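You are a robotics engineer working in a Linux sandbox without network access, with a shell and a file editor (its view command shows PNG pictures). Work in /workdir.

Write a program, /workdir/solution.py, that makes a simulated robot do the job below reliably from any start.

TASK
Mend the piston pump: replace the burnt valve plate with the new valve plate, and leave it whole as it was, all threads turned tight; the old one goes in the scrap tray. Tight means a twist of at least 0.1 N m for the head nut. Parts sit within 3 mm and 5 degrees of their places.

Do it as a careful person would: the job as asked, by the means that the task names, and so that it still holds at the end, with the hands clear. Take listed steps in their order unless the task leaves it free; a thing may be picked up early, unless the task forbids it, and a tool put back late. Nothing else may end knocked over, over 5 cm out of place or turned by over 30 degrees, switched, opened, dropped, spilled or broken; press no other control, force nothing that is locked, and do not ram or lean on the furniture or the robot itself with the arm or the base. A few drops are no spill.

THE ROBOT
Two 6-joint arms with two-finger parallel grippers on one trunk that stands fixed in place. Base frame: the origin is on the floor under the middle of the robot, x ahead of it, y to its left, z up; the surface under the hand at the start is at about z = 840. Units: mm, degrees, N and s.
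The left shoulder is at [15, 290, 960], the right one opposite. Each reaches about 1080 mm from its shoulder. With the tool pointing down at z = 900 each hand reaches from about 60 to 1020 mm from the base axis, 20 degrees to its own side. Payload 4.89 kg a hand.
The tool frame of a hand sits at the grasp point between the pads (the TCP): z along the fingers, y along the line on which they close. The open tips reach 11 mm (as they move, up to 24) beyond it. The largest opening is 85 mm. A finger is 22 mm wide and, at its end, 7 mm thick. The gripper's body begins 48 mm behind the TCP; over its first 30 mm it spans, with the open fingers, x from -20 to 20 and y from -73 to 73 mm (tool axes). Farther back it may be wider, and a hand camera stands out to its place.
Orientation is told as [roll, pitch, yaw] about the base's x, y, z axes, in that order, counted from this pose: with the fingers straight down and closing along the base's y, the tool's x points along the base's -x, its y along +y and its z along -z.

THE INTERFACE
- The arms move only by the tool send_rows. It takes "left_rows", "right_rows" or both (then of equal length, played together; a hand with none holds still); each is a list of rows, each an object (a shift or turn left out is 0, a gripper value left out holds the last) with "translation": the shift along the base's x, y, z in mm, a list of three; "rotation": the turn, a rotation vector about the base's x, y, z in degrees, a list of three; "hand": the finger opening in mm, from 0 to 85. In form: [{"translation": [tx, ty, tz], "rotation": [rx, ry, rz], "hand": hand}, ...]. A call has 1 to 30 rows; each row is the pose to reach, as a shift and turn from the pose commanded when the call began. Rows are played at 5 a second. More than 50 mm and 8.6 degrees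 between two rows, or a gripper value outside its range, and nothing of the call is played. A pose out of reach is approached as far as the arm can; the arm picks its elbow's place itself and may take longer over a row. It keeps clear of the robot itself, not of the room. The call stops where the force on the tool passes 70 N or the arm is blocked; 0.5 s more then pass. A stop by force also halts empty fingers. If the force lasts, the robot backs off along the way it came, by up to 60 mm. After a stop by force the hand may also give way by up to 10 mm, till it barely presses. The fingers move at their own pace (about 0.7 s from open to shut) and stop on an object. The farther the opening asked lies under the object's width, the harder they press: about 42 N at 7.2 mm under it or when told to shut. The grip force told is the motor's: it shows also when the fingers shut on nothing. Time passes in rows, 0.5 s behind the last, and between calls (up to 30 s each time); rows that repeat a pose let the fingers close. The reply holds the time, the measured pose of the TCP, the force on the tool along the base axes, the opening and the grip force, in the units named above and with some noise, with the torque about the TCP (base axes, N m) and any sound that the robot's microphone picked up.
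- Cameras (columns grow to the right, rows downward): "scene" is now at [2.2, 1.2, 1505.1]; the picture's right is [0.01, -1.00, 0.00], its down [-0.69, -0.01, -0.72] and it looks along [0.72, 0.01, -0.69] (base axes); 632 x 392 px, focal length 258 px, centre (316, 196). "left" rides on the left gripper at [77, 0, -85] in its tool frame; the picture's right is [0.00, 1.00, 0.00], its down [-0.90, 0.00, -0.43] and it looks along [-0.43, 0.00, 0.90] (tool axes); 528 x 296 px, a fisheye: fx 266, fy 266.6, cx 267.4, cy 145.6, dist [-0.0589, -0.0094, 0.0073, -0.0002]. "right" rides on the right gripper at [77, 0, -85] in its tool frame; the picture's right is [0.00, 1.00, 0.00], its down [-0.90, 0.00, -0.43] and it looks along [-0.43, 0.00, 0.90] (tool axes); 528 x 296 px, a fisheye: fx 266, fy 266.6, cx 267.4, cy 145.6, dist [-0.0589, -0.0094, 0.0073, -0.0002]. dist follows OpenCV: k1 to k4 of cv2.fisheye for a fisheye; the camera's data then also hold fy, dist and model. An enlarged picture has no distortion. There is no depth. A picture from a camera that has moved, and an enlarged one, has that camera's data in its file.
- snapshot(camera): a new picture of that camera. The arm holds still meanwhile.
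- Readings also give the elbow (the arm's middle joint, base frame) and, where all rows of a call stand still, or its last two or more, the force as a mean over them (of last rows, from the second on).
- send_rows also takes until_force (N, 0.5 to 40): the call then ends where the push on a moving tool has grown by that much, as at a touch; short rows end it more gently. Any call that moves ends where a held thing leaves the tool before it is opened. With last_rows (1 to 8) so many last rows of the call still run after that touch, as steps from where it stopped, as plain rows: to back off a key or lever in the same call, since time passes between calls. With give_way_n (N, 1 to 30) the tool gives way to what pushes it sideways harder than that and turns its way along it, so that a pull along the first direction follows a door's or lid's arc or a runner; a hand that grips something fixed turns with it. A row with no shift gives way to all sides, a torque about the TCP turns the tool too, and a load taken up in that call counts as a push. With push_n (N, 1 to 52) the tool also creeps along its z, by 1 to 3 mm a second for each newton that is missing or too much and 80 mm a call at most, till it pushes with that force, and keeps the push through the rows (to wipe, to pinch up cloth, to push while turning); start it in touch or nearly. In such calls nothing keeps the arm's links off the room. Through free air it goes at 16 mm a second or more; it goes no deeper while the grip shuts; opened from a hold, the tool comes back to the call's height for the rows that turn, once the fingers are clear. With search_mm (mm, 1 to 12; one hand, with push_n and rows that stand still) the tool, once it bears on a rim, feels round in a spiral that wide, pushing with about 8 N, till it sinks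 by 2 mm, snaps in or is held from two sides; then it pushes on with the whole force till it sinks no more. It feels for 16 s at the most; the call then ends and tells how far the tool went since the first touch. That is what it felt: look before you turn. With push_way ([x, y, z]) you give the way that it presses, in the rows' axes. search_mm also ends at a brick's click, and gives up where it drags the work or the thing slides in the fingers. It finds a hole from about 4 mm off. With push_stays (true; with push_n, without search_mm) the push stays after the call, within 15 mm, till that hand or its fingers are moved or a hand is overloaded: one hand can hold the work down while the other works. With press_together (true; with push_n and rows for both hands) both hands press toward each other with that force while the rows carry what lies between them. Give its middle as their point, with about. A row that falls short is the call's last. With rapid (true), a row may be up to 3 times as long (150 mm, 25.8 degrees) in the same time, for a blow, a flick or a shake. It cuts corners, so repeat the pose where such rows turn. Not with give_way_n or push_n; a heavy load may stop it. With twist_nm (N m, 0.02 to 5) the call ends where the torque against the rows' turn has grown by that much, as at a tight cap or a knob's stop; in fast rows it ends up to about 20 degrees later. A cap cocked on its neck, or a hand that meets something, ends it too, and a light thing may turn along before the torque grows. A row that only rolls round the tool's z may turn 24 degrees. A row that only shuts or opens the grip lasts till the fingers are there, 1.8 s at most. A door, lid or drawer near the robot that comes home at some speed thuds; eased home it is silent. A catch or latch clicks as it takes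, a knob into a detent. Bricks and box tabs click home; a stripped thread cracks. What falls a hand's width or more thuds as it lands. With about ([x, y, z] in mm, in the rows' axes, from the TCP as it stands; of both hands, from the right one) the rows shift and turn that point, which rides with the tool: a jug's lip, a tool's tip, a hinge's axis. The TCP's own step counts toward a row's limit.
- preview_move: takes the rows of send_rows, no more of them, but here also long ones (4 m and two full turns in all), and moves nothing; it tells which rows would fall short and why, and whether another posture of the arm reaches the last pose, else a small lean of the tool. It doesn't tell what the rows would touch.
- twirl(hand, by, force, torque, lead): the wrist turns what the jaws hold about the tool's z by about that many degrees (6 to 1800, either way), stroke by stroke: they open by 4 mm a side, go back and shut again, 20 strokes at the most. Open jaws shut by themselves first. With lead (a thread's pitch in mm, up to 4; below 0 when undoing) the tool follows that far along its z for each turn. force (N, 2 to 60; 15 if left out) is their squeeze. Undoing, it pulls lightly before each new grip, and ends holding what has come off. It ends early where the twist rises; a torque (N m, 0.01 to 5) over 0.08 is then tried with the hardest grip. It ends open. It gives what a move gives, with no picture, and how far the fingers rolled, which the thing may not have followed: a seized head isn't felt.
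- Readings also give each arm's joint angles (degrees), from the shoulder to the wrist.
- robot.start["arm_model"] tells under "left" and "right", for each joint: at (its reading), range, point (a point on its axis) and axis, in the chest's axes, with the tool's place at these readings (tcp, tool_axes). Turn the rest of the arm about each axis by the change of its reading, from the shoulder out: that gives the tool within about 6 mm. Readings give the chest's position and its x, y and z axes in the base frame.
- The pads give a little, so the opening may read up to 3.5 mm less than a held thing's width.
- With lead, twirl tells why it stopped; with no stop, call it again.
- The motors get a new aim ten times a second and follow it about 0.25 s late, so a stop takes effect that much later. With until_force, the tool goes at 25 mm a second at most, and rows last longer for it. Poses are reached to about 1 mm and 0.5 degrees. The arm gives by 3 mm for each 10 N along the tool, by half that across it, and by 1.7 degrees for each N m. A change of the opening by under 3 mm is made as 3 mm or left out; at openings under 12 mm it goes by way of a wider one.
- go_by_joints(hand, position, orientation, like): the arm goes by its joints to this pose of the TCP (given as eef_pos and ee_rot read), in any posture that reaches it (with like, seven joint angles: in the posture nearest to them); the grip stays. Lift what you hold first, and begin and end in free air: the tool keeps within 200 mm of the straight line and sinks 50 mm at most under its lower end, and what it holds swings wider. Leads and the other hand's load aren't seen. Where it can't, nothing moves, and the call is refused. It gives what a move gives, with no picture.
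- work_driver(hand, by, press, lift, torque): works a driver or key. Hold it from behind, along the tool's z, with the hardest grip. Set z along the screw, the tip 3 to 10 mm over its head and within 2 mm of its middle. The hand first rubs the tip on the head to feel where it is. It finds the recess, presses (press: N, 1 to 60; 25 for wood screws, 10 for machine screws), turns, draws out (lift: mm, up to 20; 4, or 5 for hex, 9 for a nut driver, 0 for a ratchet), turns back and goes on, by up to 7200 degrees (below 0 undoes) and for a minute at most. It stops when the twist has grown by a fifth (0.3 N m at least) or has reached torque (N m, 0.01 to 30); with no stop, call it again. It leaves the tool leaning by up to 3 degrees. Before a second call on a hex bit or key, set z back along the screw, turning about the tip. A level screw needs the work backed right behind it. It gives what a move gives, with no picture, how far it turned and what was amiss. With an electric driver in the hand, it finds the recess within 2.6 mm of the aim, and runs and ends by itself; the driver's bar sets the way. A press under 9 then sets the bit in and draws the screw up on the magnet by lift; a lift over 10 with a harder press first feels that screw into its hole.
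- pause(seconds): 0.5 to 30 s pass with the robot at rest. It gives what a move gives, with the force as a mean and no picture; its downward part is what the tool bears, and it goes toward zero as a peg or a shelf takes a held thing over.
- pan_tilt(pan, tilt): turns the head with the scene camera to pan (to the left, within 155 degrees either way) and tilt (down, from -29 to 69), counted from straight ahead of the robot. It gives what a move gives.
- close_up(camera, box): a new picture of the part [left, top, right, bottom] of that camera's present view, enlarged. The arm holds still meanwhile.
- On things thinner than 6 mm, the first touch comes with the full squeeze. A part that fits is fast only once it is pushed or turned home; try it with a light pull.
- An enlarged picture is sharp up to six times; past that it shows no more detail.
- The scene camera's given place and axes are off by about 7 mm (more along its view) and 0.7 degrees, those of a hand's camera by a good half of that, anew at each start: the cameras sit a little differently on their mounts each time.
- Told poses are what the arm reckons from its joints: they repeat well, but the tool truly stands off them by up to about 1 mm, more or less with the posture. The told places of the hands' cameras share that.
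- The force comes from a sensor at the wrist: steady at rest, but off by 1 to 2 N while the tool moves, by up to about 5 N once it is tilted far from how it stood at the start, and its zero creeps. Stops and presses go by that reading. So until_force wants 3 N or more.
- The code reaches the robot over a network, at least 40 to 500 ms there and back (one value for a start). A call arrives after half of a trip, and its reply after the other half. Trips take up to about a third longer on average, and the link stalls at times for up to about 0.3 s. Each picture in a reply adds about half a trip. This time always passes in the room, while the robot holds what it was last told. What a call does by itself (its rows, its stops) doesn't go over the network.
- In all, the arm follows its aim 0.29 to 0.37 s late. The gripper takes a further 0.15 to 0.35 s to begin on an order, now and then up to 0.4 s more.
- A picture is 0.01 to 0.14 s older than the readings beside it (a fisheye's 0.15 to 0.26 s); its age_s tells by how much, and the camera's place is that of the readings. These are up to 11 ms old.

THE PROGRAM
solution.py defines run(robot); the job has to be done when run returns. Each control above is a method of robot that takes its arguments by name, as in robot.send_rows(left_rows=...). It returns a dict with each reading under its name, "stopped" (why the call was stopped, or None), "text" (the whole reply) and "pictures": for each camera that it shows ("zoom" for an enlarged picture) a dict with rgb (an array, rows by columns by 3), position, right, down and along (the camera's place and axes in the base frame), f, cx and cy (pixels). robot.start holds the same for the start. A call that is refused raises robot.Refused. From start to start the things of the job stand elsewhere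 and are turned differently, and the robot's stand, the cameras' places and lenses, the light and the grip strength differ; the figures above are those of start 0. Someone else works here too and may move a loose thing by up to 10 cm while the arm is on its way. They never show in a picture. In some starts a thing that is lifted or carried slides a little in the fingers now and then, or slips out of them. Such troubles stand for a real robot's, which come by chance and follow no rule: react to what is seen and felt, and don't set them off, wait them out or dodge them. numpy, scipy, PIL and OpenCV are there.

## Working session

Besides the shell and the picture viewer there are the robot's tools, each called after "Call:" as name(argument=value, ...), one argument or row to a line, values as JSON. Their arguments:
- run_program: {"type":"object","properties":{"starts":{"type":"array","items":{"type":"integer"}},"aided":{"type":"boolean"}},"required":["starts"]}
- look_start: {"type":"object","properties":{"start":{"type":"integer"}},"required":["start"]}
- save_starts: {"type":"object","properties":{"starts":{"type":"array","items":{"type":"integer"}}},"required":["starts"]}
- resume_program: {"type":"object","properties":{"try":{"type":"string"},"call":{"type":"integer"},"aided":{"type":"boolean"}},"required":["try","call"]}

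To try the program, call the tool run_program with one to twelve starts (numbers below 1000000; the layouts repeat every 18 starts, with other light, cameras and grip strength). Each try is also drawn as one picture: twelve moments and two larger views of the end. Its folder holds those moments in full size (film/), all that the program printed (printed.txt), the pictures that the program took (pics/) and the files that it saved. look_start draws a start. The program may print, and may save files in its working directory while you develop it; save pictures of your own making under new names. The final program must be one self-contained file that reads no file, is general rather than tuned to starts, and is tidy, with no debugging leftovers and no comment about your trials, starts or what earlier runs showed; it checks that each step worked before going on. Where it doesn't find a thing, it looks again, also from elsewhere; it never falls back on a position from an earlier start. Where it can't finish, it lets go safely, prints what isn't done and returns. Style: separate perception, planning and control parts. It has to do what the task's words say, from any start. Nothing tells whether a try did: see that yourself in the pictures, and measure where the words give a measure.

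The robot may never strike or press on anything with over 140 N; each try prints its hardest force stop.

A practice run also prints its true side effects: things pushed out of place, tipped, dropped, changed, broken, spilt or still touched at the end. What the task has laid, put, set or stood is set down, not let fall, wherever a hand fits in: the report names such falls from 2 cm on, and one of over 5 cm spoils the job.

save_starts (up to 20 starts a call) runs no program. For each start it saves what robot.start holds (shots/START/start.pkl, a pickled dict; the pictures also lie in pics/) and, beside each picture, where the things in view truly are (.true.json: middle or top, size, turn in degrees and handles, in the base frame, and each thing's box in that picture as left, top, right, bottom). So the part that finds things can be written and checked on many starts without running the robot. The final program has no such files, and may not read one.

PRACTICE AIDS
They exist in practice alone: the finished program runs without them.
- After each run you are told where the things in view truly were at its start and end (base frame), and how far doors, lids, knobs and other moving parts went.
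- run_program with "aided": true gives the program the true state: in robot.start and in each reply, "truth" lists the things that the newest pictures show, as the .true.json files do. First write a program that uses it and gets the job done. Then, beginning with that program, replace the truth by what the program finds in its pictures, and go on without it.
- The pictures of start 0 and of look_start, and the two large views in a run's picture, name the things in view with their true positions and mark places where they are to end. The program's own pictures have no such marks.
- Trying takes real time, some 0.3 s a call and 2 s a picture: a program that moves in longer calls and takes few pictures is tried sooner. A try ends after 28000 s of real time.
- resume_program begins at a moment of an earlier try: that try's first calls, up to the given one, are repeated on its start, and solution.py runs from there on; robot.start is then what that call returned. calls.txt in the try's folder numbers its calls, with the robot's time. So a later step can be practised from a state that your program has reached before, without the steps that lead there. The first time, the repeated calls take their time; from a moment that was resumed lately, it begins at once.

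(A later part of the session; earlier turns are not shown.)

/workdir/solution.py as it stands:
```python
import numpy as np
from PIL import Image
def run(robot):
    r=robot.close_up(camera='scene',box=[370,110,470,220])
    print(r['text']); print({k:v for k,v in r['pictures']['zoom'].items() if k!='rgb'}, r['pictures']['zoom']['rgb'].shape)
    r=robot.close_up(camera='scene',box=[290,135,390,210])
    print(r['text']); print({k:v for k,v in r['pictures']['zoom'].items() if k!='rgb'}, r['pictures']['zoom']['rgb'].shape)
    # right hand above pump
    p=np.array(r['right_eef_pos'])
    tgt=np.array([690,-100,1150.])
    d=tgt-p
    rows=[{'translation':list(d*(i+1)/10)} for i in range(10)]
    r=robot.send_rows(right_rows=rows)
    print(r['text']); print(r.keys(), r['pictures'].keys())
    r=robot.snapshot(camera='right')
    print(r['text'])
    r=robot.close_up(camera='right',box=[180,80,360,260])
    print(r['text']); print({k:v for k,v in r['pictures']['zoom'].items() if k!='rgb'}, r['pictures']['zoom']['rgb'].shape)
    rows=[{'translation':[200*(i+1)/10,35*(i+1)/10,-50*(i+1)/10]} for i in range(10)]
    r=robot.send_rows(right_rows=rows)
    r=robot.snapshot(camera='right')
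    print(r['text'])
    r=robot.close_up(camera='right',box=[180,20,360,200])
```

Call:
run_program(
  starts=[0],
  aided=true,
)

```text
start 0: the program crashed; ended at 1 s after 2 calls; force stops 0; side effects: none; picture: runs/003_start0/film.png
truly, at the start (base frame, mm): valve plate middle [935.0, -65.0, 857.0], turned -164.0 degrees; pad head middle [725.0, -100.0, 1000.0], turned 180.0 degrees; head nut middle [697.0, -134.0, 1015.0], turned -180.0 degrees; head nut middle [753.0, -134.0, 1015.0], turned -180.0 degrees; head nut middle [691.0, -72.0, 1015.0], turned -180.0 degrees; scrap top [542.0, -25.0, 846.0], turned 180.0 degrees; scrap tray middle [542.0, -25.0, 856.0], turned 180.0 degrees; vice jaw middle [260.0, -90.0, 910.0], slid to 0.0 (shut 0.0, open 80.0); piston pump leaflet middle [760.0, -375.0, 947.0], turned 178.0 degrees
truly, at the end (base frame, mm): valve plate middle [935.0, -65.0, 857.0], turned -164.0 degrees; pad head middle [725.0, -100.0, 1000.0], turned 180.0 degrees; head nut middle [697.0, -134.0, 1015.0], turned -180.0 degrees; head nut middle [753.0, -134.0, 1015.0], turned -180.0 degrees; head nut middle [759.0, -72.0, 1015.0], turned -180.0 degrees; head nut middle [691.0, -72.0, 1015.0], turned -180.0 degrees; burnt valve plate middle [725.0, -100.0, 983.0], turned -180.0 degrees; scrap top [542.0, -25.0, 846.0], turned 180.0 degrees; scrap tray middle [542.0, -25.0, 856.0], turned 180.0 degrees; vice jaw middle [260.0, -90.0, 910.0], slid to 0.0 (shut 0.0, open 80.0); piston pump leaflet middle [760.0, -375.0, 947.0], turned 178.0 degrees
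truly, parts that move: vice jaw slides from 0 (shut) to 80 (open) mm: 0 at the start, 0 to 0 on the way, 0 at the end
3.56 times; it has an f, cx and cy of its own
{'position': array([2.2000e+00, 1.2000e+00, 1.5051e+03]), 'right': array([ 0.0138, -0.9999,  0.    ]), 'down': array([-0.692 , -0.0095, -0.7219]), 'along': array([ 0.7218,  0.0099, -0.692 ]), 'f': 920.6, 'cx': -54.6, 'cy': 306.5, 'age_s': 0.115} (392, 632, 3)
5.23 times; it has an f, cx and cy of its own
{'position': array([2.2000e+00, 1.2000e+00, 1.5051e+03]), 'right': array([ 0.0138, -0.9999,  0.    ]), 'down': array([-0.692 , -0.0095, -0.7219]), 'along': array([ 0.7218,  0.0099, -0.692 ]), 'f': 1350.1, 'cx': 190.6, 'cy': 318.8, 'age_s': 0.125} (392, 632, 3)
Traceback (most recent call last):
  File "solution.py", line 9, in run
    p=np.array(r['right_eef_pos'])
               ~^^^^^^^^^^^^^^^^^
KeyError: 'right_eef_pos'
```

```bash
cd /workdir; ls -R runs/003_start0; cat runs/003_start0/calls.txt; sed -i "s/p=np.array(r\['right_eef_pos'\])/p=np.array(robot.start['right_eef_pos'])/" solution.py
```

```text
runs/003_start0:
calls.txt
film
film.png
pics
printed.txt
solution.py

runs/003_start0/film:
00_0s.png
01_0s.png
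02_0s.png
03_0s.png
04_0s.png
05_0s.png
06_1s.png
07_1s.png
08_1s.png
09_1s.png
10_1s.png
11_1s.png

runs/003_start0/pics:
000_left.json
000_left.png
000_right.json
000_right.png
000_scene.json
000_scene.png
001_zoom.json
001_zoom.png
002_zoom.json
002_zoom.png
1 0.1 s close_up
2 0.6 s close_up
```

Call:
run_program(
  starts=[0],
  aided=true,
)

```text
start 0: the program ran to its end; ended at 9 s after 8 calls; force stops 0; side effects: none; picture: runs/004_start0/film.png
truly, at the start (base frame, mm): valve plate middle [935.0, -65.0, 857.0], turned -164.0 degrees; pad head middle [725.0, -100.0, 1000.0], turned 180.0 degrees; head nut middle [697.0, -134.0, 1015.0], turned -180.0 degrees; head nut middle [753.0, -134.0, 1015.0], turned -180.0 degrees; head nut middle [691.0, -72.0, 1015.0], turned -180.0 degrees; scrap top [542.0, -25.0, 846.0], turned 180.0 degrees; scrap tray middle [542.0, -25.0, 856.0], turned 180.0 degrees; vice jaw middle [260.0, -90.0, 910.0], slid to 0.0 (shut 0.0, open 80.0); piston pump leaflet middle [760.0, -375.0, 947.0], turned 178.0 degrees
truly, at the end (base frame, mm): valve plate middle [935.0, -65.0, 857.0], turned -164.0 degrees; pad head middle [725.0, -100.0, 1000.0], turned 180.0 degrees; head nut middle [697.0, -134.0, 1015.0], turned -180.0 degrees; head nut middle [753.0, -134.0, 1015.0], turned -180.0 degrees; head nut middle [759.0, -72.0, 1015.0], turned -180.0 degrees; head nut middle [691.0, -72.0, 1015.0], turned -180.0 degrees; scrap top [542.0, -25.0, 846.0], turned 180.0 degrees; piston pump leaflet middle [760.0, -375.0, 947.0], turned 178.0 degrees; scrap tray middle [542.0, -25.0, 856.0], turned 180.0 degrees; vice jaw middle [260.0, -90.0, 910.0], slid to 0.0 (shut 0.0, open 80.0); spare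 ring pliers grip middle [1021.0, -358.0, 845.0], turned to -0.0 degrees (shut 0.0, open 9.0)
truly, parts that move: vice jaw slides from 0 (shut) to 80 (open) mm: 0 at the start, 0 to 0 on the way, 0 at the end; spare ring pliers grip turns from 0 (shut) to 9 (open) degrees: -0 at the start, -0 to -0 on the way, -0 at the end
3.56 times; it has an f, cx and cy of its own
{'position': array([2.2000e+00, 1.2000e+00, 1.5051e+03]), 'right': array([ 0.0138, -0.9999,  0.    ]), 'down': array([-0.692 , -0.0095, -0.7219]), 'along': array([ 0.7218,  0.0099, -0.692 ]), 'f': 920.6, 'cx': -54.6, 'cy': 306.5, 'age_s': 0.115} (392, 632, 3)
5.23 times; it has an f, cx and cy of its own
{'position': array([2.2000e+00, 1.2000e+00, 1.5051e+03]), 'right': array([ 0.0138, -0.9999,  0.    ]), 'down': array([-0.692 , -0.0095, -0.7219]), 'along': array([ 0.7218,  0.0099, -0.692 ]), 'f': 1350.1, 'cx': 190.6, 'cy': 318.8, 'age_s': 0.125} (392, 632, 3)
t: 4.5
left_eef_pos: [452.5, 142.0, 1222.2]
left_ee_rot: [-0.1, 0.0, 0.0]
left_ft_force: [-0.2, 1.0, 0.5]
left_torque: [-0.16, -0.04, 0.0]
left_width: 85.3
left_grip_force: 0.0
left_joint angles: [19.1, -3.0, 0.0, 81.2, 78.2, 89.9, 19.1]
left_elbow: [37.0, 420.8, 1383.9]
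right_eef_pos: [690.0, -100.4, 1150.9]
right_ee_rot: [0.1, -0.1, 0.0]
right_ft_force: [0.1, 0.8, 0.0]
right_torque: [-0.12, 0.0, 0.0]
right_width: 85.3
right_grip_force: 0.0
right_joint angles: [15.9, 29.0, 0.0, 52.1, 81.1, 90.0, 15.9]
right_elbow: [256.0, -356.8, 1332.2]
right joints allow a turn about the tool's z of: [160.0, -190.0]
chest position: [0.0, 0.2, 960.0]
chest axes: [[1.0, 0.0, 0.0], [0.0, 1.0, 0.0], [0.0, 0.0, 1.0]]
head pan, tilt: [0.8, 43.8]
dict_keys(['stopped', 'text', 't', 'left_eef_pos', 'left_ee_rot', 'left_ft_force', 'left_torque', 'left_width', 'left_grip_force', 'left_joint angles', 'left_elbow', 'right_eef_pos', 'right_ee_rot', 'right_ft_force', 'right_torque', 'right_width', 'right_grip_force', 'right_joint angles', 'right_elbow', "right joints allow a turn about the tool's z of", 'chest position', 'chest axes', 'head pan, tilt', 'truth', 'pictures']) dict_keys([])
taken
2.57 times; it has an f, cx and cy of its own
{'position': array([ 612.4, -100. , 1234.3]), 'right': array([-7.e-04,  1.e+00,  1.e-03]), 'down': array([9.017e-01, 2.000e-04, 4.322e-01]), 'along': array([ 0.4322,  0.0011, -0.9017]), 'f': 684.3, 'cx': 255.2, 'cy': 186.7, 'age_s': 0.197} (528, 528, 3)
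taken
```

View /workdir/runs/004_start0/pics/001_zoom.png

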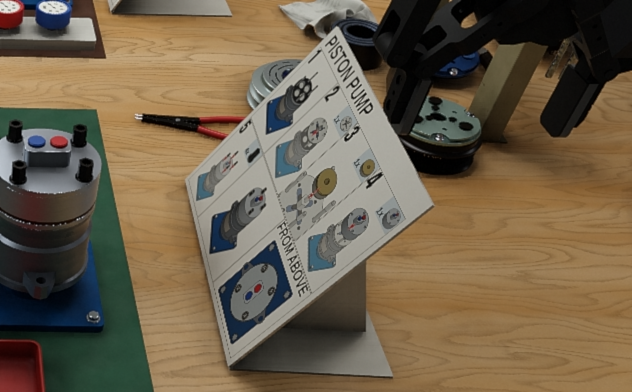

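View /workdir/runs/004_start0/pics/002_zoom.png

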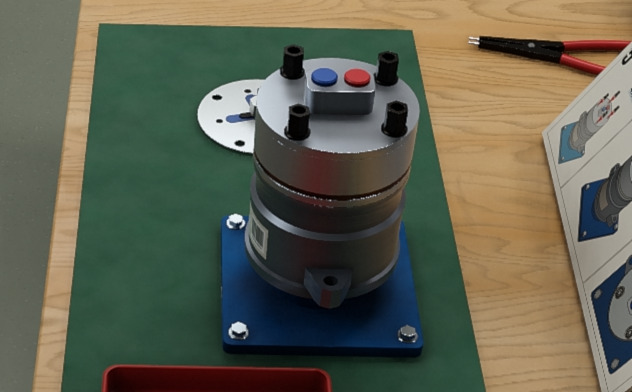

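View /workdir/runs/004_start0/film.png

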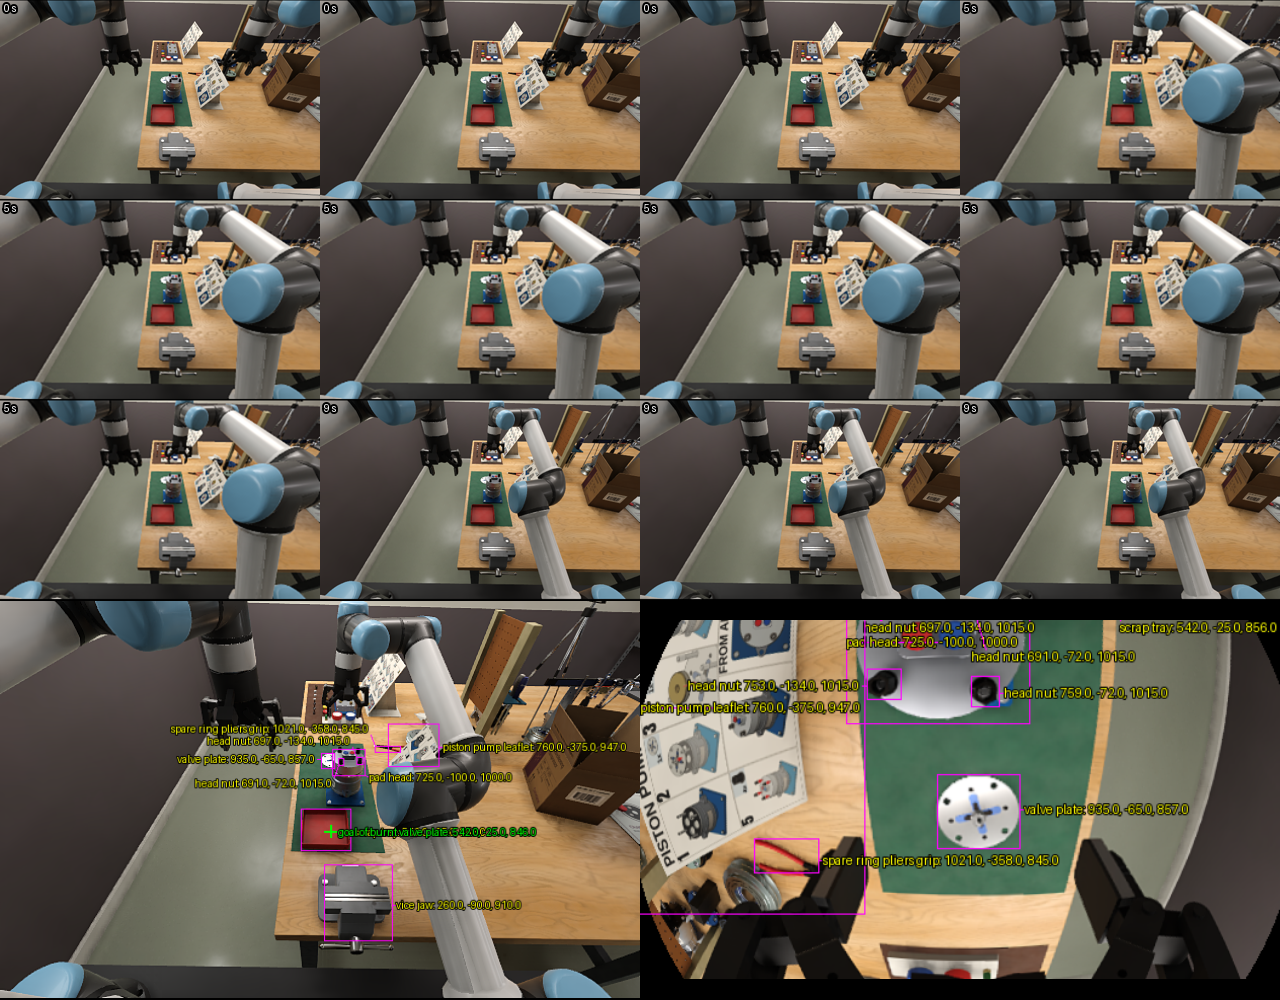

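View /workdir/runs/004_start0/pics/005_zoom.png

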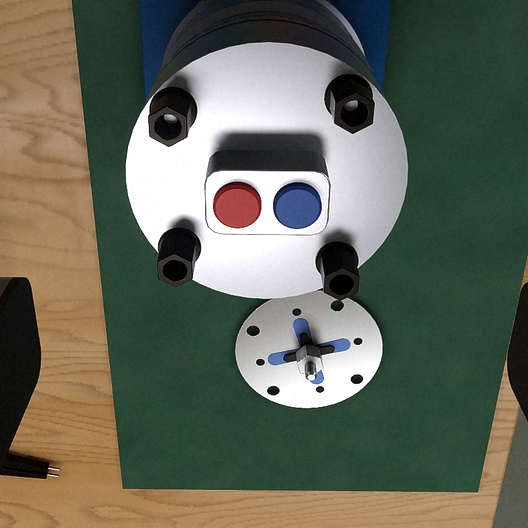

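View /workdir/runs/004_start0/pics/009_zoom.png

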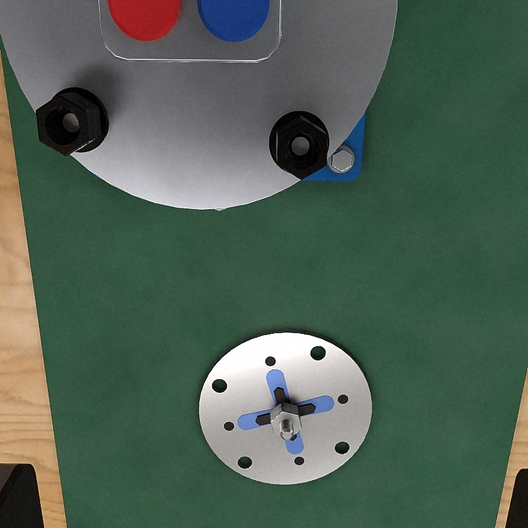

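View /workdir/runs/004_start0/pics/004_right.png

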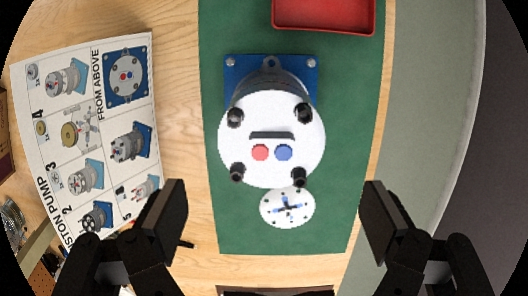

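```bash
cd /workdir; mkdir -p dev; cat > dev/lib0.py <<'EOF'
import numpy as np
from PIL import Image
from scipy.spatial.transform import Rotation as Rot
R0=np.diag([-1.,1,-1])
def Rof(rpy): return Rot.from_euler('xyz',rpy,degrees=True).as_matrix()@R0
class Arm:
    def __init__(s,robot,side):
        s.r=robot;s.side=side
        s.p=np.array(robot.start[side+'_eef_pos'],float);s.R=Rof(robot.start[side+'_ee_rot']);s.last=robot.start
    def upd(s,r):
        s.last=r
        s.p=np.array(r[s.side+'_eef_pos'],float);s.R=Rof(r[s.side+'_ee_rot'])
    def go(s,p,rpy=None,hand=None,step=40,**kw):
        R=s.R if rpy is None else Rof(rpy)
        d=np.array(p,float)-s.p; rv=Rot.from_matrix(R@s.R.T).as_rotvec(degrees=True)
        n=int(max(1,np.ceil(np.linalg.norm(d)/step),np.ceil(np.linalg.norm(rv)/8)))
        rows=[{'translation':list(d*(i+1)/n),'rotation':list(rv*(i+1)/n)} for i in range(n)]
        if hand is not None:
            for r in rows:r['hand']=hand
        r=s.r.send_rows(**{s.side+'_rows':rows},**kw); s.upd(r); s.show(r); return r
    def show(s,r):
        k=s.side
        print(r['t'],r['stopped'],r[k+'_eef_pos'],r[k+'_ee_rot'],'F',r[k+'_ft_force'],'T',r[k+'_torque'],'w',r[k+'_width'],r[k+'_grip_force'])
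EOF
cat dev/lib0.py > solution.py; cat >> solution.py <<'EOF'
def run(robot):
    a=Arm(robot,'right')
    a.go([720,-150,1250],[0,0,0])
    a.go([760,-210,1150],[0,0,-90])
    robot.snapshot(camera='right')
    a.go([760,-210,1130],[-20,0,0]if 0 else [0,-20,-90])
    robot.snapshot(camera='right')
    robot.close_up(camera='right',box=[100,0,430,296])
    for b in ([100,0,270,150],[260,0,430,150],[100,120,270,270],[260,120,430,270]):
        robot.close_up(camera='right',box=b)
EOF
```

```text
(no output)
```

Call:
run_program(
  starts=[0],
  aided=true,
)

```text
start 0: the program ran to its end; ended at 10 s after 10 calls; force stops 0; side effects: none; picture: runs/005_start0/film.png
truly, at the start (base frame, mm): valve plate middle [935.0, -65.0, 857.0], turned -164.0 degrees; pad head middle [725.0, -100.0, 1000.0], turned 180.0 degrees; head nut middle [697.0, -134.0, 1015.0], turned -180.0 degrees; head nut middle [753.0, -134.0, 1015.0], turned -180.0 degrees; head nut middle [691.0, -72.0, 1015.0], turned -180.0 degrees; scrap top [542.0, -25.0, 846.0], turned 180.0 degrees; scrap tray middle [542.0, -25.0, 856.0], turned 180.0 degrees; vice jaw middle [260.0, -90.0, 910.0], slid to 0.0 (shut 0.0, open 80.0); piston pump leaflet middle [760.0, -375.0, 947.0], turned 178.0 degrees
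truly, at the end (base frame, mm): valve plate middle [935.0, -65.0, 857.0], turned -164.0 degrees; pad head middle [725.0, -100.0, 1000.0], turned 180.0 degrees; head nut middle [697.0, -134.0, 1015.0], turned -180.0 degrees; head nut middle [753.0, -134.0, 1015.0], turned -180.0 degrees; head nut middle [759.0, -72.0, 1015.0], turned -180.0 degrees; head nut middle [691.0, -72.0, 1015.0], turned -180.0 degrees; scrap top [542.0, -25.0, 846.0], turned 180.0 degrees; piston pump leaflet middle [760.0, -375.0, 947.0], turned 178.0 degrees; scrap tray middle [542.0, -25.0, 856.0], turned 180.0 degrees; spare ring pliers grip middle [1021.0, -358.0, 845.0], turned to -0.0 degrees (shut 0.0, open 9.0); vice jaw middle [260.0, -90.0, 910.0], slid to 0.0 (shut 0.0, open 80.0); spare ring pliers middle [1057.0, -351.0, 845.0], turned 78.0 degrees
truly, parts that move: vice jaw slides from 0 (shut) to 80 (open) mm: 0 at the start, 0 to 0 on the way, 0 at the end; spare ring pliers grip turns from 0 (shut) to 9 (open) degrees: -0 at the start, -0 to -0 on the way, -0 at the end
2.4 None [720.2, -148.8, 1250.2] [0.0, -0.1, 0.1] F [0.0, 0.6, 0.2] T [-0.08, -0.01, 0.0] w 85.3 0.0
5.8 None [759.4, -210.5, 1150.4] [-0.1, 0.4, -90.2] F [0.3, 0.6, 0.7] T [-0.09, 0.04, 0.01] w 85.3 0.0
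7.7 None [760.5, -210.4, 1129.6] [0.0, -20.0, -89.8] F [-0.1, 0.1, -0.7] T [-0.06, -0.05, 0.01] w 85.3 0.2
```

```bash
cd /workdir; ls runs/005_start0/pics; cat > dev/mont.py <<'EOF'
import sys
from PIL import Image, ImageDraw
out=sys.argv[1]; cols=int(sys.argv[2]); fs=sys.argv[3:]
ims=[Image.open(f).convert('RGB') for f in fs]
W=max(i.width for i in ims);H=max(i.height for i in ims)
rows=(len(ims)+cols-1)//cols
m=Image.new('RGB',(W*cols,H*rows))
d=ImageDraw.Draw(m)
for k,i in enumerate(ims):
    m.paste(i,((k%cols)*W,(k//cols)*H)); d.text(((k%cols)*W+2,(k//cols)*H+2),fs[k].replace('runs/','').replace('/pics','')[-34:],fill=(255,255,0))
if m.width>1900: m=m.resize((1900,int(m.height*1900/m.width)),Image.LANCZOS)
m.save(out)
EOF
python3 dev/mont.py pics/a.png 3 runs/005_start0/pics/*zoom.png runs/005_start0/pics/00[5-9]_right.png
```

```text
000_left.json
000_left.png
000_right.json
000_right.png
000_scene.json
000_scene.png
004_right.json
004_right.png
006_right.json
006_right.png
007_zoom.json
007_zoom.png
008_zoom.json
008_zoom.png
009_zoom.json
009_zoom.png
010_zoom.json
010_zoom.png
011_zoom.json
011_zoom.png
```

View /workdir/pics/a.png

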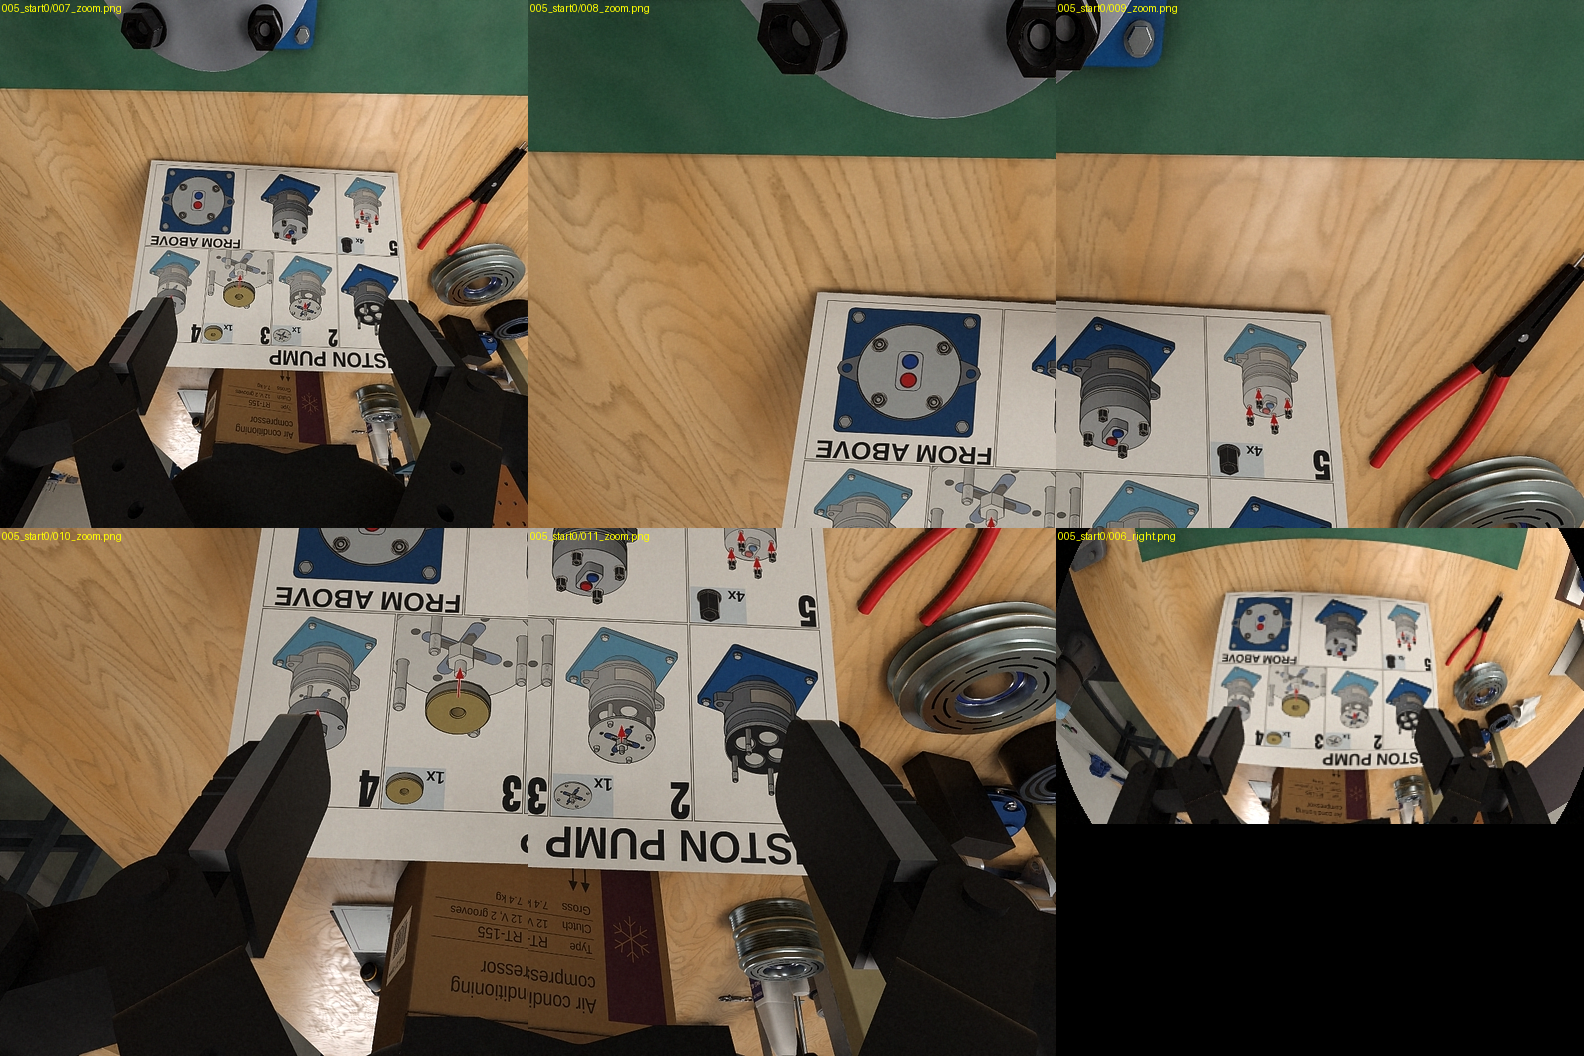

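```bash
cd /workdir; cat dev/lib0.py > solution.py; cat >> solution.py <<'EOF'
def run(robot):
    a=Arm(robot,'right')
    a.go([720,-150,1250],[0,0,0])
    a.go([760,-310,1150],[0,0,-90])
    a.go([760,-310,1100],[0,-10,-90])
    robot.snapshot(camera='right')
    robot.close_up(camera='right',box=[100,0,430,296])
    for b in ([120,90,220,190],[190,90,290,190],[250,90,350,190],[320,90,420,190]):
        robot.close_up(camera='right',box=b)
    a.go([900,-150,1150],[0,0,0])
    a.go([950,-65,960],[0,0,0])
    robot.snapshot(camera='right')
    robot.close_up(camera='right',box=[180,30,360,210])
    a.go([900,-65,1150],[0,0,0])
    a.go([760,-100,1100],[0,0,0])
    robot.snapshot(camera='right')
    robot.close_up(camera='right',box=[160,0,380,220])
EOF
```

```text
(no output)
```

Call:
run_program(
  starts=[0],
  aided=true,
)

```text
start 0: the program ran to its end; ended at 18 s after 17 calls; force stops 0; side effects: none; picture: runs/006_start0/film.png
truly, at the start (base frame, mm): valve plate middle [935.0, -65.0, 857.0], turned -164.0 degrees; pad head middle [725.0, -100.0, 1000.0], turned 180.0 degrees; head nut middle [697.0, -134.0, 1015.0], turned -180.0 degrees; head nut middle [753.0, -134.0, 1015.0], turned -180.0 degrees; head nut middle [691.0, -72.0, 1015.0], turned -180.0 degrees; scrap top [542.0, -25.0, 846.0], turned 180.0 degrees; scrap tray middle [542.0, -25.0, 856.0], turned 180.0 degrees; vice jaw middle [260.0, -90.0, 910.0], slid to 0.0 (shut 0.0, open 80.0); piston pump leaflet middle [760.0, -375.0, 947.0], turned 178.0 degrees
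truly, at the end (base frame, mm): valve plate middle [935.0, -65.0, 857.0], turned -164.0 degrees; pad head middle [725.0, -100.0, 1000.0], turned 180.0 degrees; head nut middle [697.0, -134.0, 1015.0], turned -180.0 degrees; head nut middle [753.0, -134.0, 1015.0], turned -180.0 degrees; head nut middle [759.0, -72.0, 1015.0], turned -180.0 degrees; head nut middle [691.0, -72.0, 1015.0], turned -180.0 degrees; scrap top [542.0, -25.0, 846.0], turned 180.0 degrees; piston pump leaflet middle [760.0, -375.0, 947.0], turned 178.0 degrees; scrap tray middle [542.0, -25.0, 856.0], turned 180.0 degrees; vice jaw middle [260.0, -90.0, 910.0], slid to 0.0 (shut 0.0, open 80.0); spare ring pliers grip middle [1021.0, -358.0, 845.0], turned to -0.0 degrees (shut 0.0, open 9.0)
truly, parts that move: vice jaw slides from 0 (shut) to 80 (open) mm: 0 at the start, 0 to 0 on the way, 0 at the end; spare ring pliers grip turns from 0 (shut) to 9 (open) degrees: -0 at the start, -0 to -0 on the way, -0 at the end
2.4 None [720.2, -148.8, 1250.2] [0.0, -0.1, 0.1] F [0.0, 0.6, 0.2] T [-0.08, -0.01, 0.0] w 85.3 0.0
5.8 None [759.6, -310.7, 1150.0] [0.1, 0.2, -90.2] F [0.5, 0.7, 0.5] T [-0.08, 0.07, 0.01] w 85.3 0.0
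7.1 None [760.3, -310.1, 1100.4] [-0.1, -9.8, -90.1] F [0.1, 0.5, 0.2] T [-0.08, 0.0, 0.01] w 85.3 0.0
12.2 None [853.2, -202.6, 1132.5] [-1.6, -3.6, -29.2] F [-0.4, 0.7, 0.0] T [-0.09, -0.07, 0.0] w 85.3 0.0
13.5 None [860.9, -190.2, 1114.9] [-1.3, -3.3, -26.3] F [0.4, 0.7, 0.0] T [-0.09, 0.06, 0.0] w 85.3 0.1
15.6 None [860.6, -188.0, 1115.6] [-1.3, -3.4, -25.8] F [-0.5, 0.2, 0.2] T [-0.03, -0.08, 0.0] w 85.3 0.1
17.4 None [759.8, -99.4, 1099.5] [0.1, 0.1, 0.0] F [0.0, 0.2, 0.6] T [-0.03, -0.01, 0.0] w 85.3 0.0
```

```bash
cd /workdir; python3 dev/mont.py pics/a.png 3 runs/006_start0/pics/*zoom.png
```

```text
(no output)
```

View /workdir/pics/a.png

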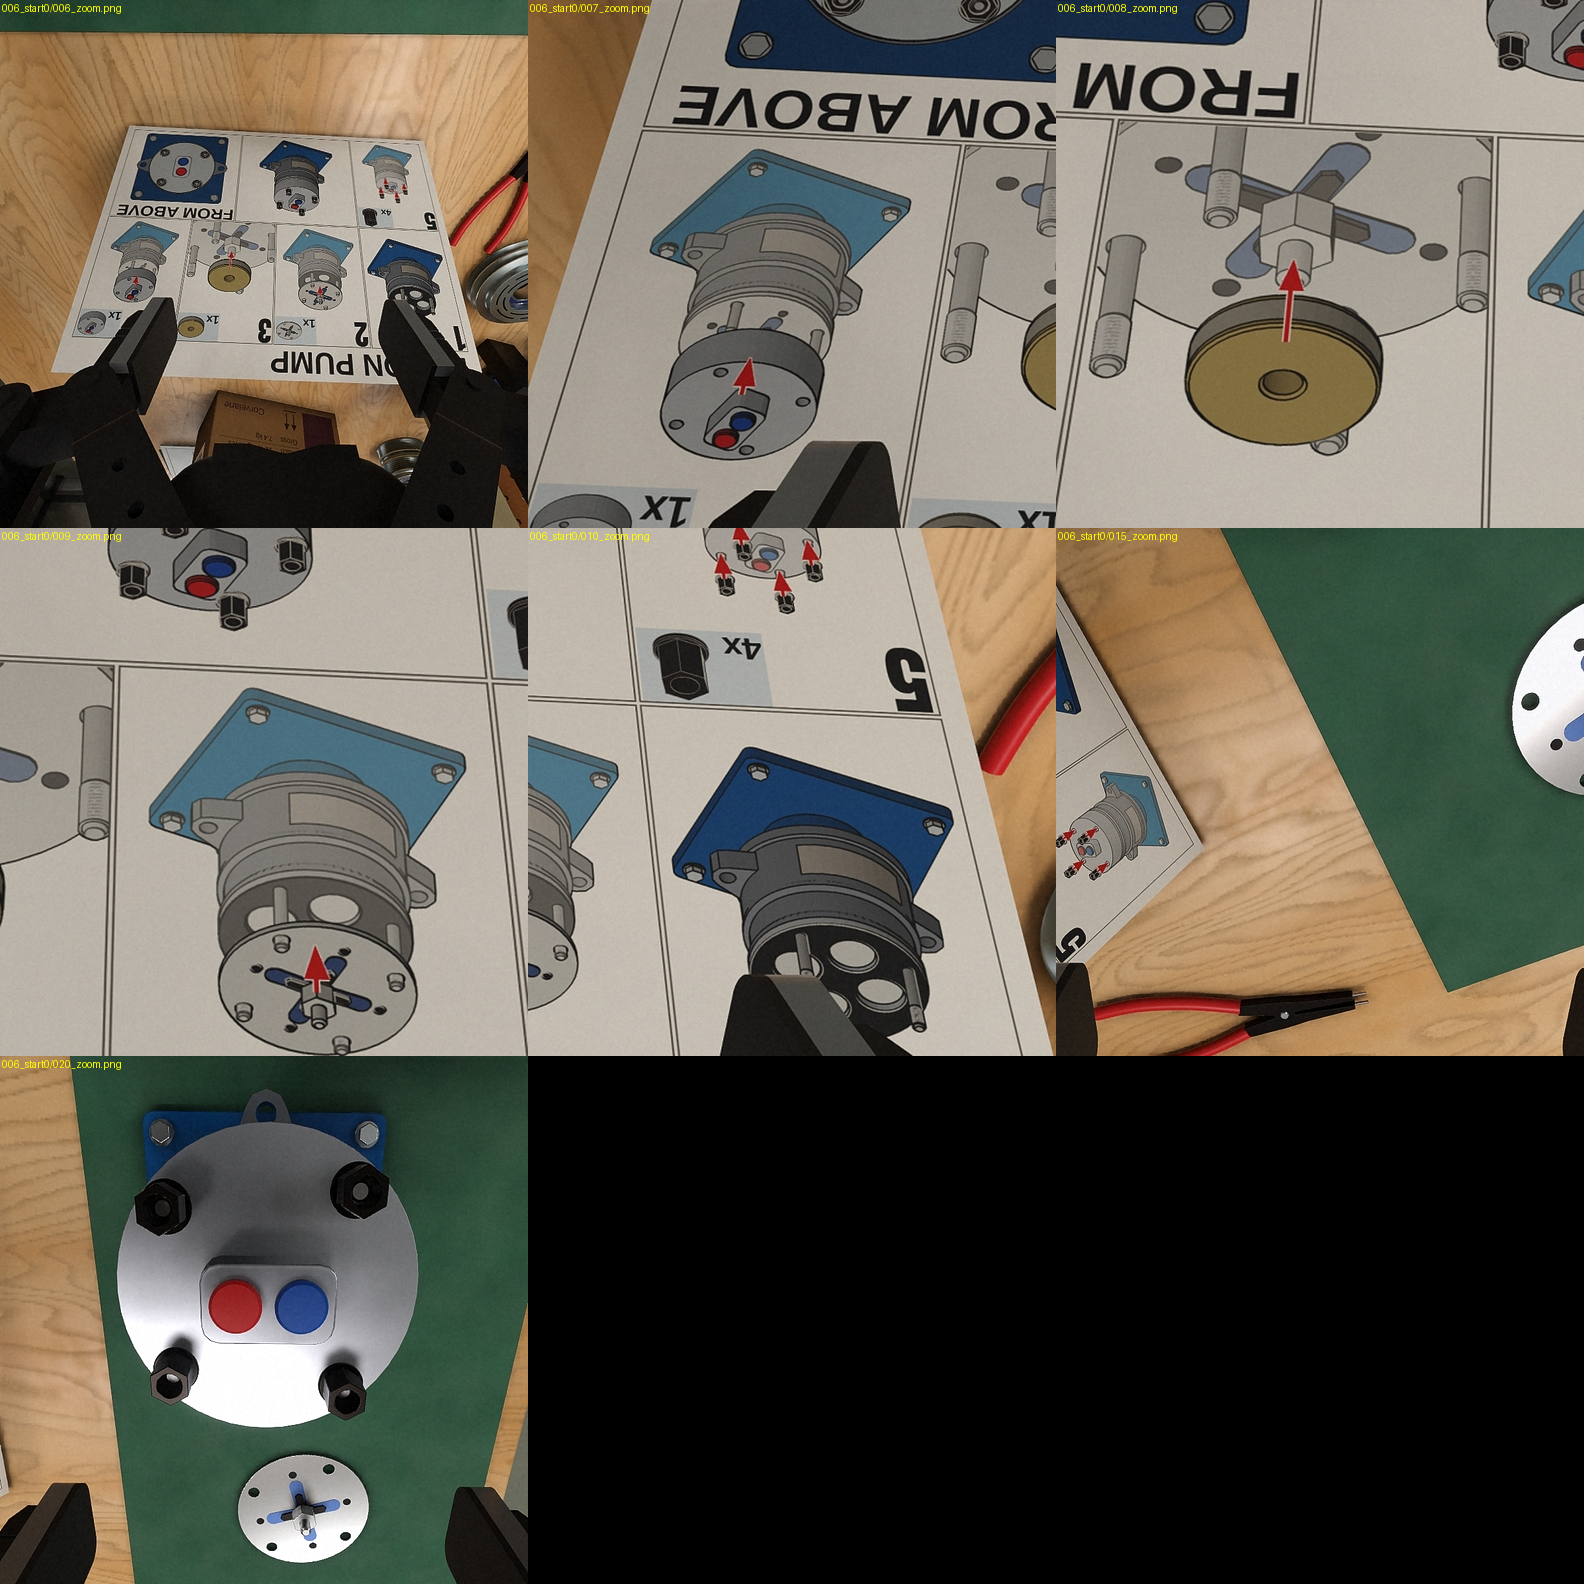

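```bash
cd /workdir; cat >> dev/lib0.py <<'EOF'
    def settle(s,p,rpy,hand=None):
        s.go(p,rpy,hand)
        for i in range(3):
            if np.linalg.norm(s.p-p)<0.25: break
            s.go(p,rpy)
    def grip(s,w):
        r=s.r.send_rows(**{s.side+'_rows':[{'hand':w}]*2}); s.upd(r); s.show(r); return r
    def twirl(s,**kw):
        r=s.r.twirl(hand=s.side,**kw); s.upd(r); s.show(r)
        print('   TEXT',[l for l in r['text'].split('\n') if not l.startswith(('left','right_','chest','head','t:'))]); return r
def tr(r,names=('nut','plate','head','disc')):
    for t in r.get('truth',[]):
        if any(n in t['name'] for n in names) or t['name'] not in ('scrap','scrap tray','vice jaw','piston pump leaflet','vice screw bar','spare ring pliers grip','spare ring pliers'): print('     ',{k:v for k,v in t.items() if k!='box'})
EOF
cat dev/lib0.py > solution.py; cat >> solution.py <<'EOF'
def run(robot):
    a=Arm(robot,'right')
    a.go([691,-72,1120],[0,0,50],hand=26)
    a.settle([691.3,-71.7,1060],[0,0,50])
    robot.snapshot(camera='right')
    a.settle([691.3,-71.7,1036],[0,0,50])
    robot.snapshot(camera='right')
    robot.close_up(camera='right',box=[190,120,350,280])
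    a.grip(0)
    robot.close_up(camera='right',box=[190,120,350,280])
    r=a.twirl(by=-360,lead=-1.0,force=30,torque=0.6)
    print(r['text'])
    r=robot.close_up(camera='right',box=[190,120,350,280]);tr(r)
    r=a.twirl(by=-1800,lead=-1.0,force=15)
    r=robot.close_up(camera='right',box=[190,120,350,280]);tr(r)
EOF
```

```text
(no output)
```

Call:
run_program(
  starts=[0],
  aided=true,
)

```text
start 0: the program ran to its end; ended at 122 s after 18 calls; force stops 0; side effects: none; picture: runs/007_start0/film.png
truly, at the start (base frame, mm): valve plate middle [935.0, -65.0, 857.0], turned -164.0 degrees; pad head middle [725.0, -100.0, 1000.0], turned 180.0 degrees; head nut middle [697.0, -134.0, 1015.0], turned -180.0 degrees; head nut middle [753.0, -134.0, 1015.0], turned -180.0 degrees; head nut middle [691.0, -72.0, 1015.0], turned -180.0 degrees; scrap top [542.0, -25.0, 846.0], turned 180.0 degrees; scrap tray middle [542.0, -25.0, 856.0], turned 180.0 degrees; vice jaw middle [260.0, -90.0, 910.0], slid to 0.0 (shut 0.0, open 80.0); piston pump leaflet middle [760.0, -375.0, 947.0], turned 178.0 degrees
truly, at the end (base frame, mm): valve plate middle [935.0, -65.0, 857.0], turned -164.0 degrees; pad head middle [725.0, -100.0, 1000.0], turned -180.0 degrees; head nut middle [697.0, -134.0, 1015.0], turned -180.0 degrees; head nut middle [753.0, -134.0, 1015.0], turned -180.0 degrees; head nut middle [759.0, -72.0, 1015.0], turned -180.0 degrees; head nut middle [691.0, -72.0, 1019.0], turned -69.0 degrees; scrap top [542.0, -25.0, 846.0], turned 180.0 degrees; scrap tray middle [542.0, -25.0, 856.0], turned 180.0 degrees; piston pump leaflet middle [760.0, -375.0, 947.0], turned 178.0 degrees; vice jaw middle [260.0,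 -90.0, 910.0], slid to 0.0 (shut 0.0, open 80.0)
truly, parts that move: vice jaw slides from 0 (shut) to 80 (open) mm: 0 at the start, 0 to 0 on the way, 0 at the end
t_joint angles: [18.1, 31.8, 0.0, 64.3, 94.7, 89.7, -33.0]
right_elbow: [271.1, -343.9, 1321.0]
chest position: [-0.1, -0.0, 959.9]
chest axes: [[1.0, 0.0, 0.0001], [0.0, 1.0, 0.0], [-0.0001, 0.0, 1.0]]
head pan, tilt: [0.8, 43.8]
fingers rolled: -360.0
strokes: 4
      {'name': 'valve plate', 'centre': [935.0, -65.0, 857.0], 'size': [106.0, 106.0, 31.0], 'yaw': -164.0, 'tilt': 0, 'foot_top_z': [842.0, 873.0]}
      {'name': 'pad head', 'centre': [725.0, -100.0, 1000.0], 'size': [106.0, 106.0, 56.0], 'yaw': -180.0, 'tilt': 0, 'foot_top_z': [972.0, 1028.0]}
      {'name': 'head nut', 'centre': [697.0, -134.0, 1015.0], 'size': [17.0, 17.0, 18.0], 'yaw': -180.0, 'tilt': 0, 'foot_top_z': [1006.0, 1024.0]}
      {'name': 'head nut', 'centre': [753.0, -134.0, 1015.0], 'size': [17.0, 17.0, 18.0], 'yaw': -180.0, 'tilt': 0, 'foot_top_z': [1006.0, 1024.0]}
      {'name': 'head nut', 'centre': [759.0, -72.0, 1015.0], 'size': [17.0, 17.0, 18.0], 'yaw': -180.0, 'tilt': 0, 'foot_top_z': [1006.0, 1024.0]}
      {'name': 'head nut', 'centre': [691.0, -72.0, 1016.0], 'size': [17.0, 17.0, 18.0], 'yaw': 171.0, 'tilt': 0, 'foot_top_z': [1007.0, 1025.0]}
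      {'name': 'burnt valve plate', 'centre': [725.0, -100.0, 983.0], 'size': [106.0, 106.0, 31.0], 'yaw': 180.0, 'tilt': 0, 'foot_top_z': [968.0, 999.0]}
121.9 None [691.7, -71.6, 1037.9] [0.2, -0.7, 170.9] F [0.0, 0.0, -0.1] T [0.0, 0.01, 0.0] w 20.1 0.0
   TEXT ['fingers rolled: -840.0', 'strokes: 6']
      {'name': 'valve plate', 'centre': [935.0, -65.0, 857.0], 'size': [106.0, 106.0, 31.0], 'yaw': -164.0, 'tilt': 0, 'foot_top_z': [842.0, 873.0]}
      {'name': 'pad head', 'centre': [725.0, -100.0, 1000.0], 'size': [106.0, 106.0, 56.0], 'yaw': -180.0, 'tilt': 0, 'foot_top_z': [972.0, 1028.0]}
      {'name': 'head nut', 'centre': [697.0, -134.0, 1015.0], 'size': [17.0, 17.0, 18.0], 'yaw': -180.0, 'tilt': 0, 'foot_top_z': [1006.0, 1024.0]}
      {'name': 'head nut', 'centre': [753.0, -134.0, 1015.0], 'size': [17.0, 17.0, 18.0], 'yaw': -180.0, 'tilt': 0, 'foot_top_z': [1006.0, 1024.0]}
      {'name': 'head nut', 'centre': [759.0, -72.0, 1015.0], 'size': [17.0, 17.0, 18.0], 'yaw': -180.0, 'tilt': 0, 'foot_top_z': [1006.0, 1024.0]}
      {'name': 'head nut', 'centre': [691.0, -72.0, 1019.0], 'size': [17.0, 17.0, 18.0], 'yaw': -69.0, 'tilt': 0, 'foot_top_z': [1010.0, 1028.0]}
      {'name': 'burnt valve plate', 'centre': [725.0, -100.0, 983.0], 'size': [106.0, 106.0, 31.0], 'yaw': 180.0, 'tilt': 0, 'foot_top_z': [968.0, 999.0]}
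```

```bash
cd /workdir; grep -v "^      {" runs/007_start0/printed.txt; cat runs/007_start0/calls.txt; python3 dev/mont.py pics/a.png 3 runs/007_start0/pics/*zoom.png runs/007_start0/pics/0{0[1-9],1?}_right.png 2>/dev/null || ls runs/007_start0/pics
```

```text
2.6 None [691.1, -71.0, 1119.9] [-0.1, 0.4, 50.2] F [0.0, 0.2, 0.2] T [-0.03, -0.02, 0.0] w 26.5 0.1
4.0 None [691.6, -72.1, 1060.0] [0.0, -0.3, 49.7] F [0.0, 0.8, 0.7] T [-0.11, -0.01, 0.0] w 26.5 0.0
5.1 None [690.5, -72.2, 1059.7] [0.0, -0.3, 50.1] F [0.0, 0.9, 0.5] T [-0.13, -0.01, 0.0] w 26.5 0.0
6.2 None [691.8, -71.4, 1060.2] [0.1, 0.3, 50.1] F [-0.2, 0.0, -0.3] T [-0.02, -0.03, 0.0] w 26.5 0.1
7.4 None [691.5, -71.6, 1059.9] [0.0, -0.1, 50.1] F [-0.3, 0.1, 0.3] T [-0.02, -0.04, 0.0] w 26.5 0.1
8.9 None [690.6, -71.8, 1042.3] [-0.5, -0.3, 50.1] F [-1.9, 0.0, 11.7] T [-0.17, -0.22, -0.01] w 26.5 0.3
10.0 None [691.0, -71.9, 1042.2] [-0.8, -0.4, 49.8] F [-4.1, -0.8, 24.2] T [-0.37, -0.38, -0.06] w 26.5 0.9
11.2 None [692.0, -72.5, 1042.3] [-0.6, -0.1, 49.7] F [-5.0, -2.5, 33.8] T [-0.49, -0.59, 0.0] w 26.9 1.7
12.3 None [691.6, -72.2, 1042.3] [-0.6, -0.3, 49.8] F [-7.8, -6.3, 47.1] T [-0.67, -0.85, -0.24] w 27.2 2.4
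15.1 None [691.9, -71.2, 1033.0] [0.9, 0.1, 50.4] F [-3.7, -1.2, 29.3] T [-0.21, -0.12, 0.17] w 13.9 41.7
54.1 None [690.2, -71.4, 1035.0] [1.0, 1.1, 51.2] F [-2.4, 1.4, 0.3] T [0.02, 0.08, 0.01] w 20.7 0.1
   TEXT ['fingers rolled: -360.0', 'strokes: 4']
t: 54.1
left_eef_pos: [452.2, 142.1, 1222.5]
left_ee_rot: [-0.1, 0.0, 0.0]
left_ft_force: [-0.1, 1.2, 0.0]
left_mean force: [-0.08, 1.22, -0.04]
left_torque: [-0.18, -0.01, 0.0]
left_width: 85.3
left_grip_force: 0.1
left_joint angles: [19.1, -3.0, 0.0, 81.2, 78.2, 89.9, 19.1]
left_elbow: [37.0, 420.8, 1383.9]
right_eef_pos: [690.2, -71.4, 1035.0]
right_ee_rot: [1.0, 1.1, 51.2]
right_ft_force: [-2.4, 1.4, 0.3]
right_mean force: [-2.1, 1.09, 0.44]
right_torque: [0.02, 0.08, 0.01]
right_width: 20.7
right_grip_force: 0.1
right_joint angles: [18.1, 31.8, 0.0, 64.3, 94.7, 89.7, -33.0]
right_elbow: [271.1, -343.9, 1321.0]
chest position: [-0.1, -0.0, 959.9]
chest axes: [[1.0, 0.0, 0.0001], [0.0, 1.0, 0.0], [-0.0001, 0.0, 1.0]]
head pan, tilt: [0.8, 43.8]
fingers rolled: -360.0
strokes: 4
121.9 None [691.7, -71.6, 1037.9] [0.2, -0.7, 170.9] F [0.0, 0.0, -0.1] T [0.0, 0.01, 0.0] w 20.1 0.0
   TEXT ['fingers rolled: -840.0', 'strokes: 6']
1 2.6 s send_rows
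2 4.0 s send_rows
3 5.1 s send_rows
4 6.2 s send_rows
5 7.4 s send_rows
6 7.6 s snapshot
7 8.9 s send_rows
8 10.0 s send_rows
9 11.2 s send_rows
10 12.3 s send_rows
11 12.6 s snapshot
12 13.0 s close_up
13 15.1 s send_rows
14 15.3 s close_up
15 54.1 s twirl
16 54.4 s close_up
17 121.9 s twirl
18 122.2 s close_up
```

```bash
cd /workdir; ls runs/007_start0/pics; python3 dev/mont.py pics/a.png 3 $(ls runs/007_start0/pics/*.png | grep -v /000)
```

```text
000_left.json
000_left.png
000_right.json
000_right.png
000_scene.json
000_scene.png
007_right.json
007_right.png
013_right.json
013_right.png
014_zoom.json
014_zoom.png
016_zoom.json
016_zoom.png
019_zoom.json
019_zoom.png
022_zoom.json
022_zoom.png
```

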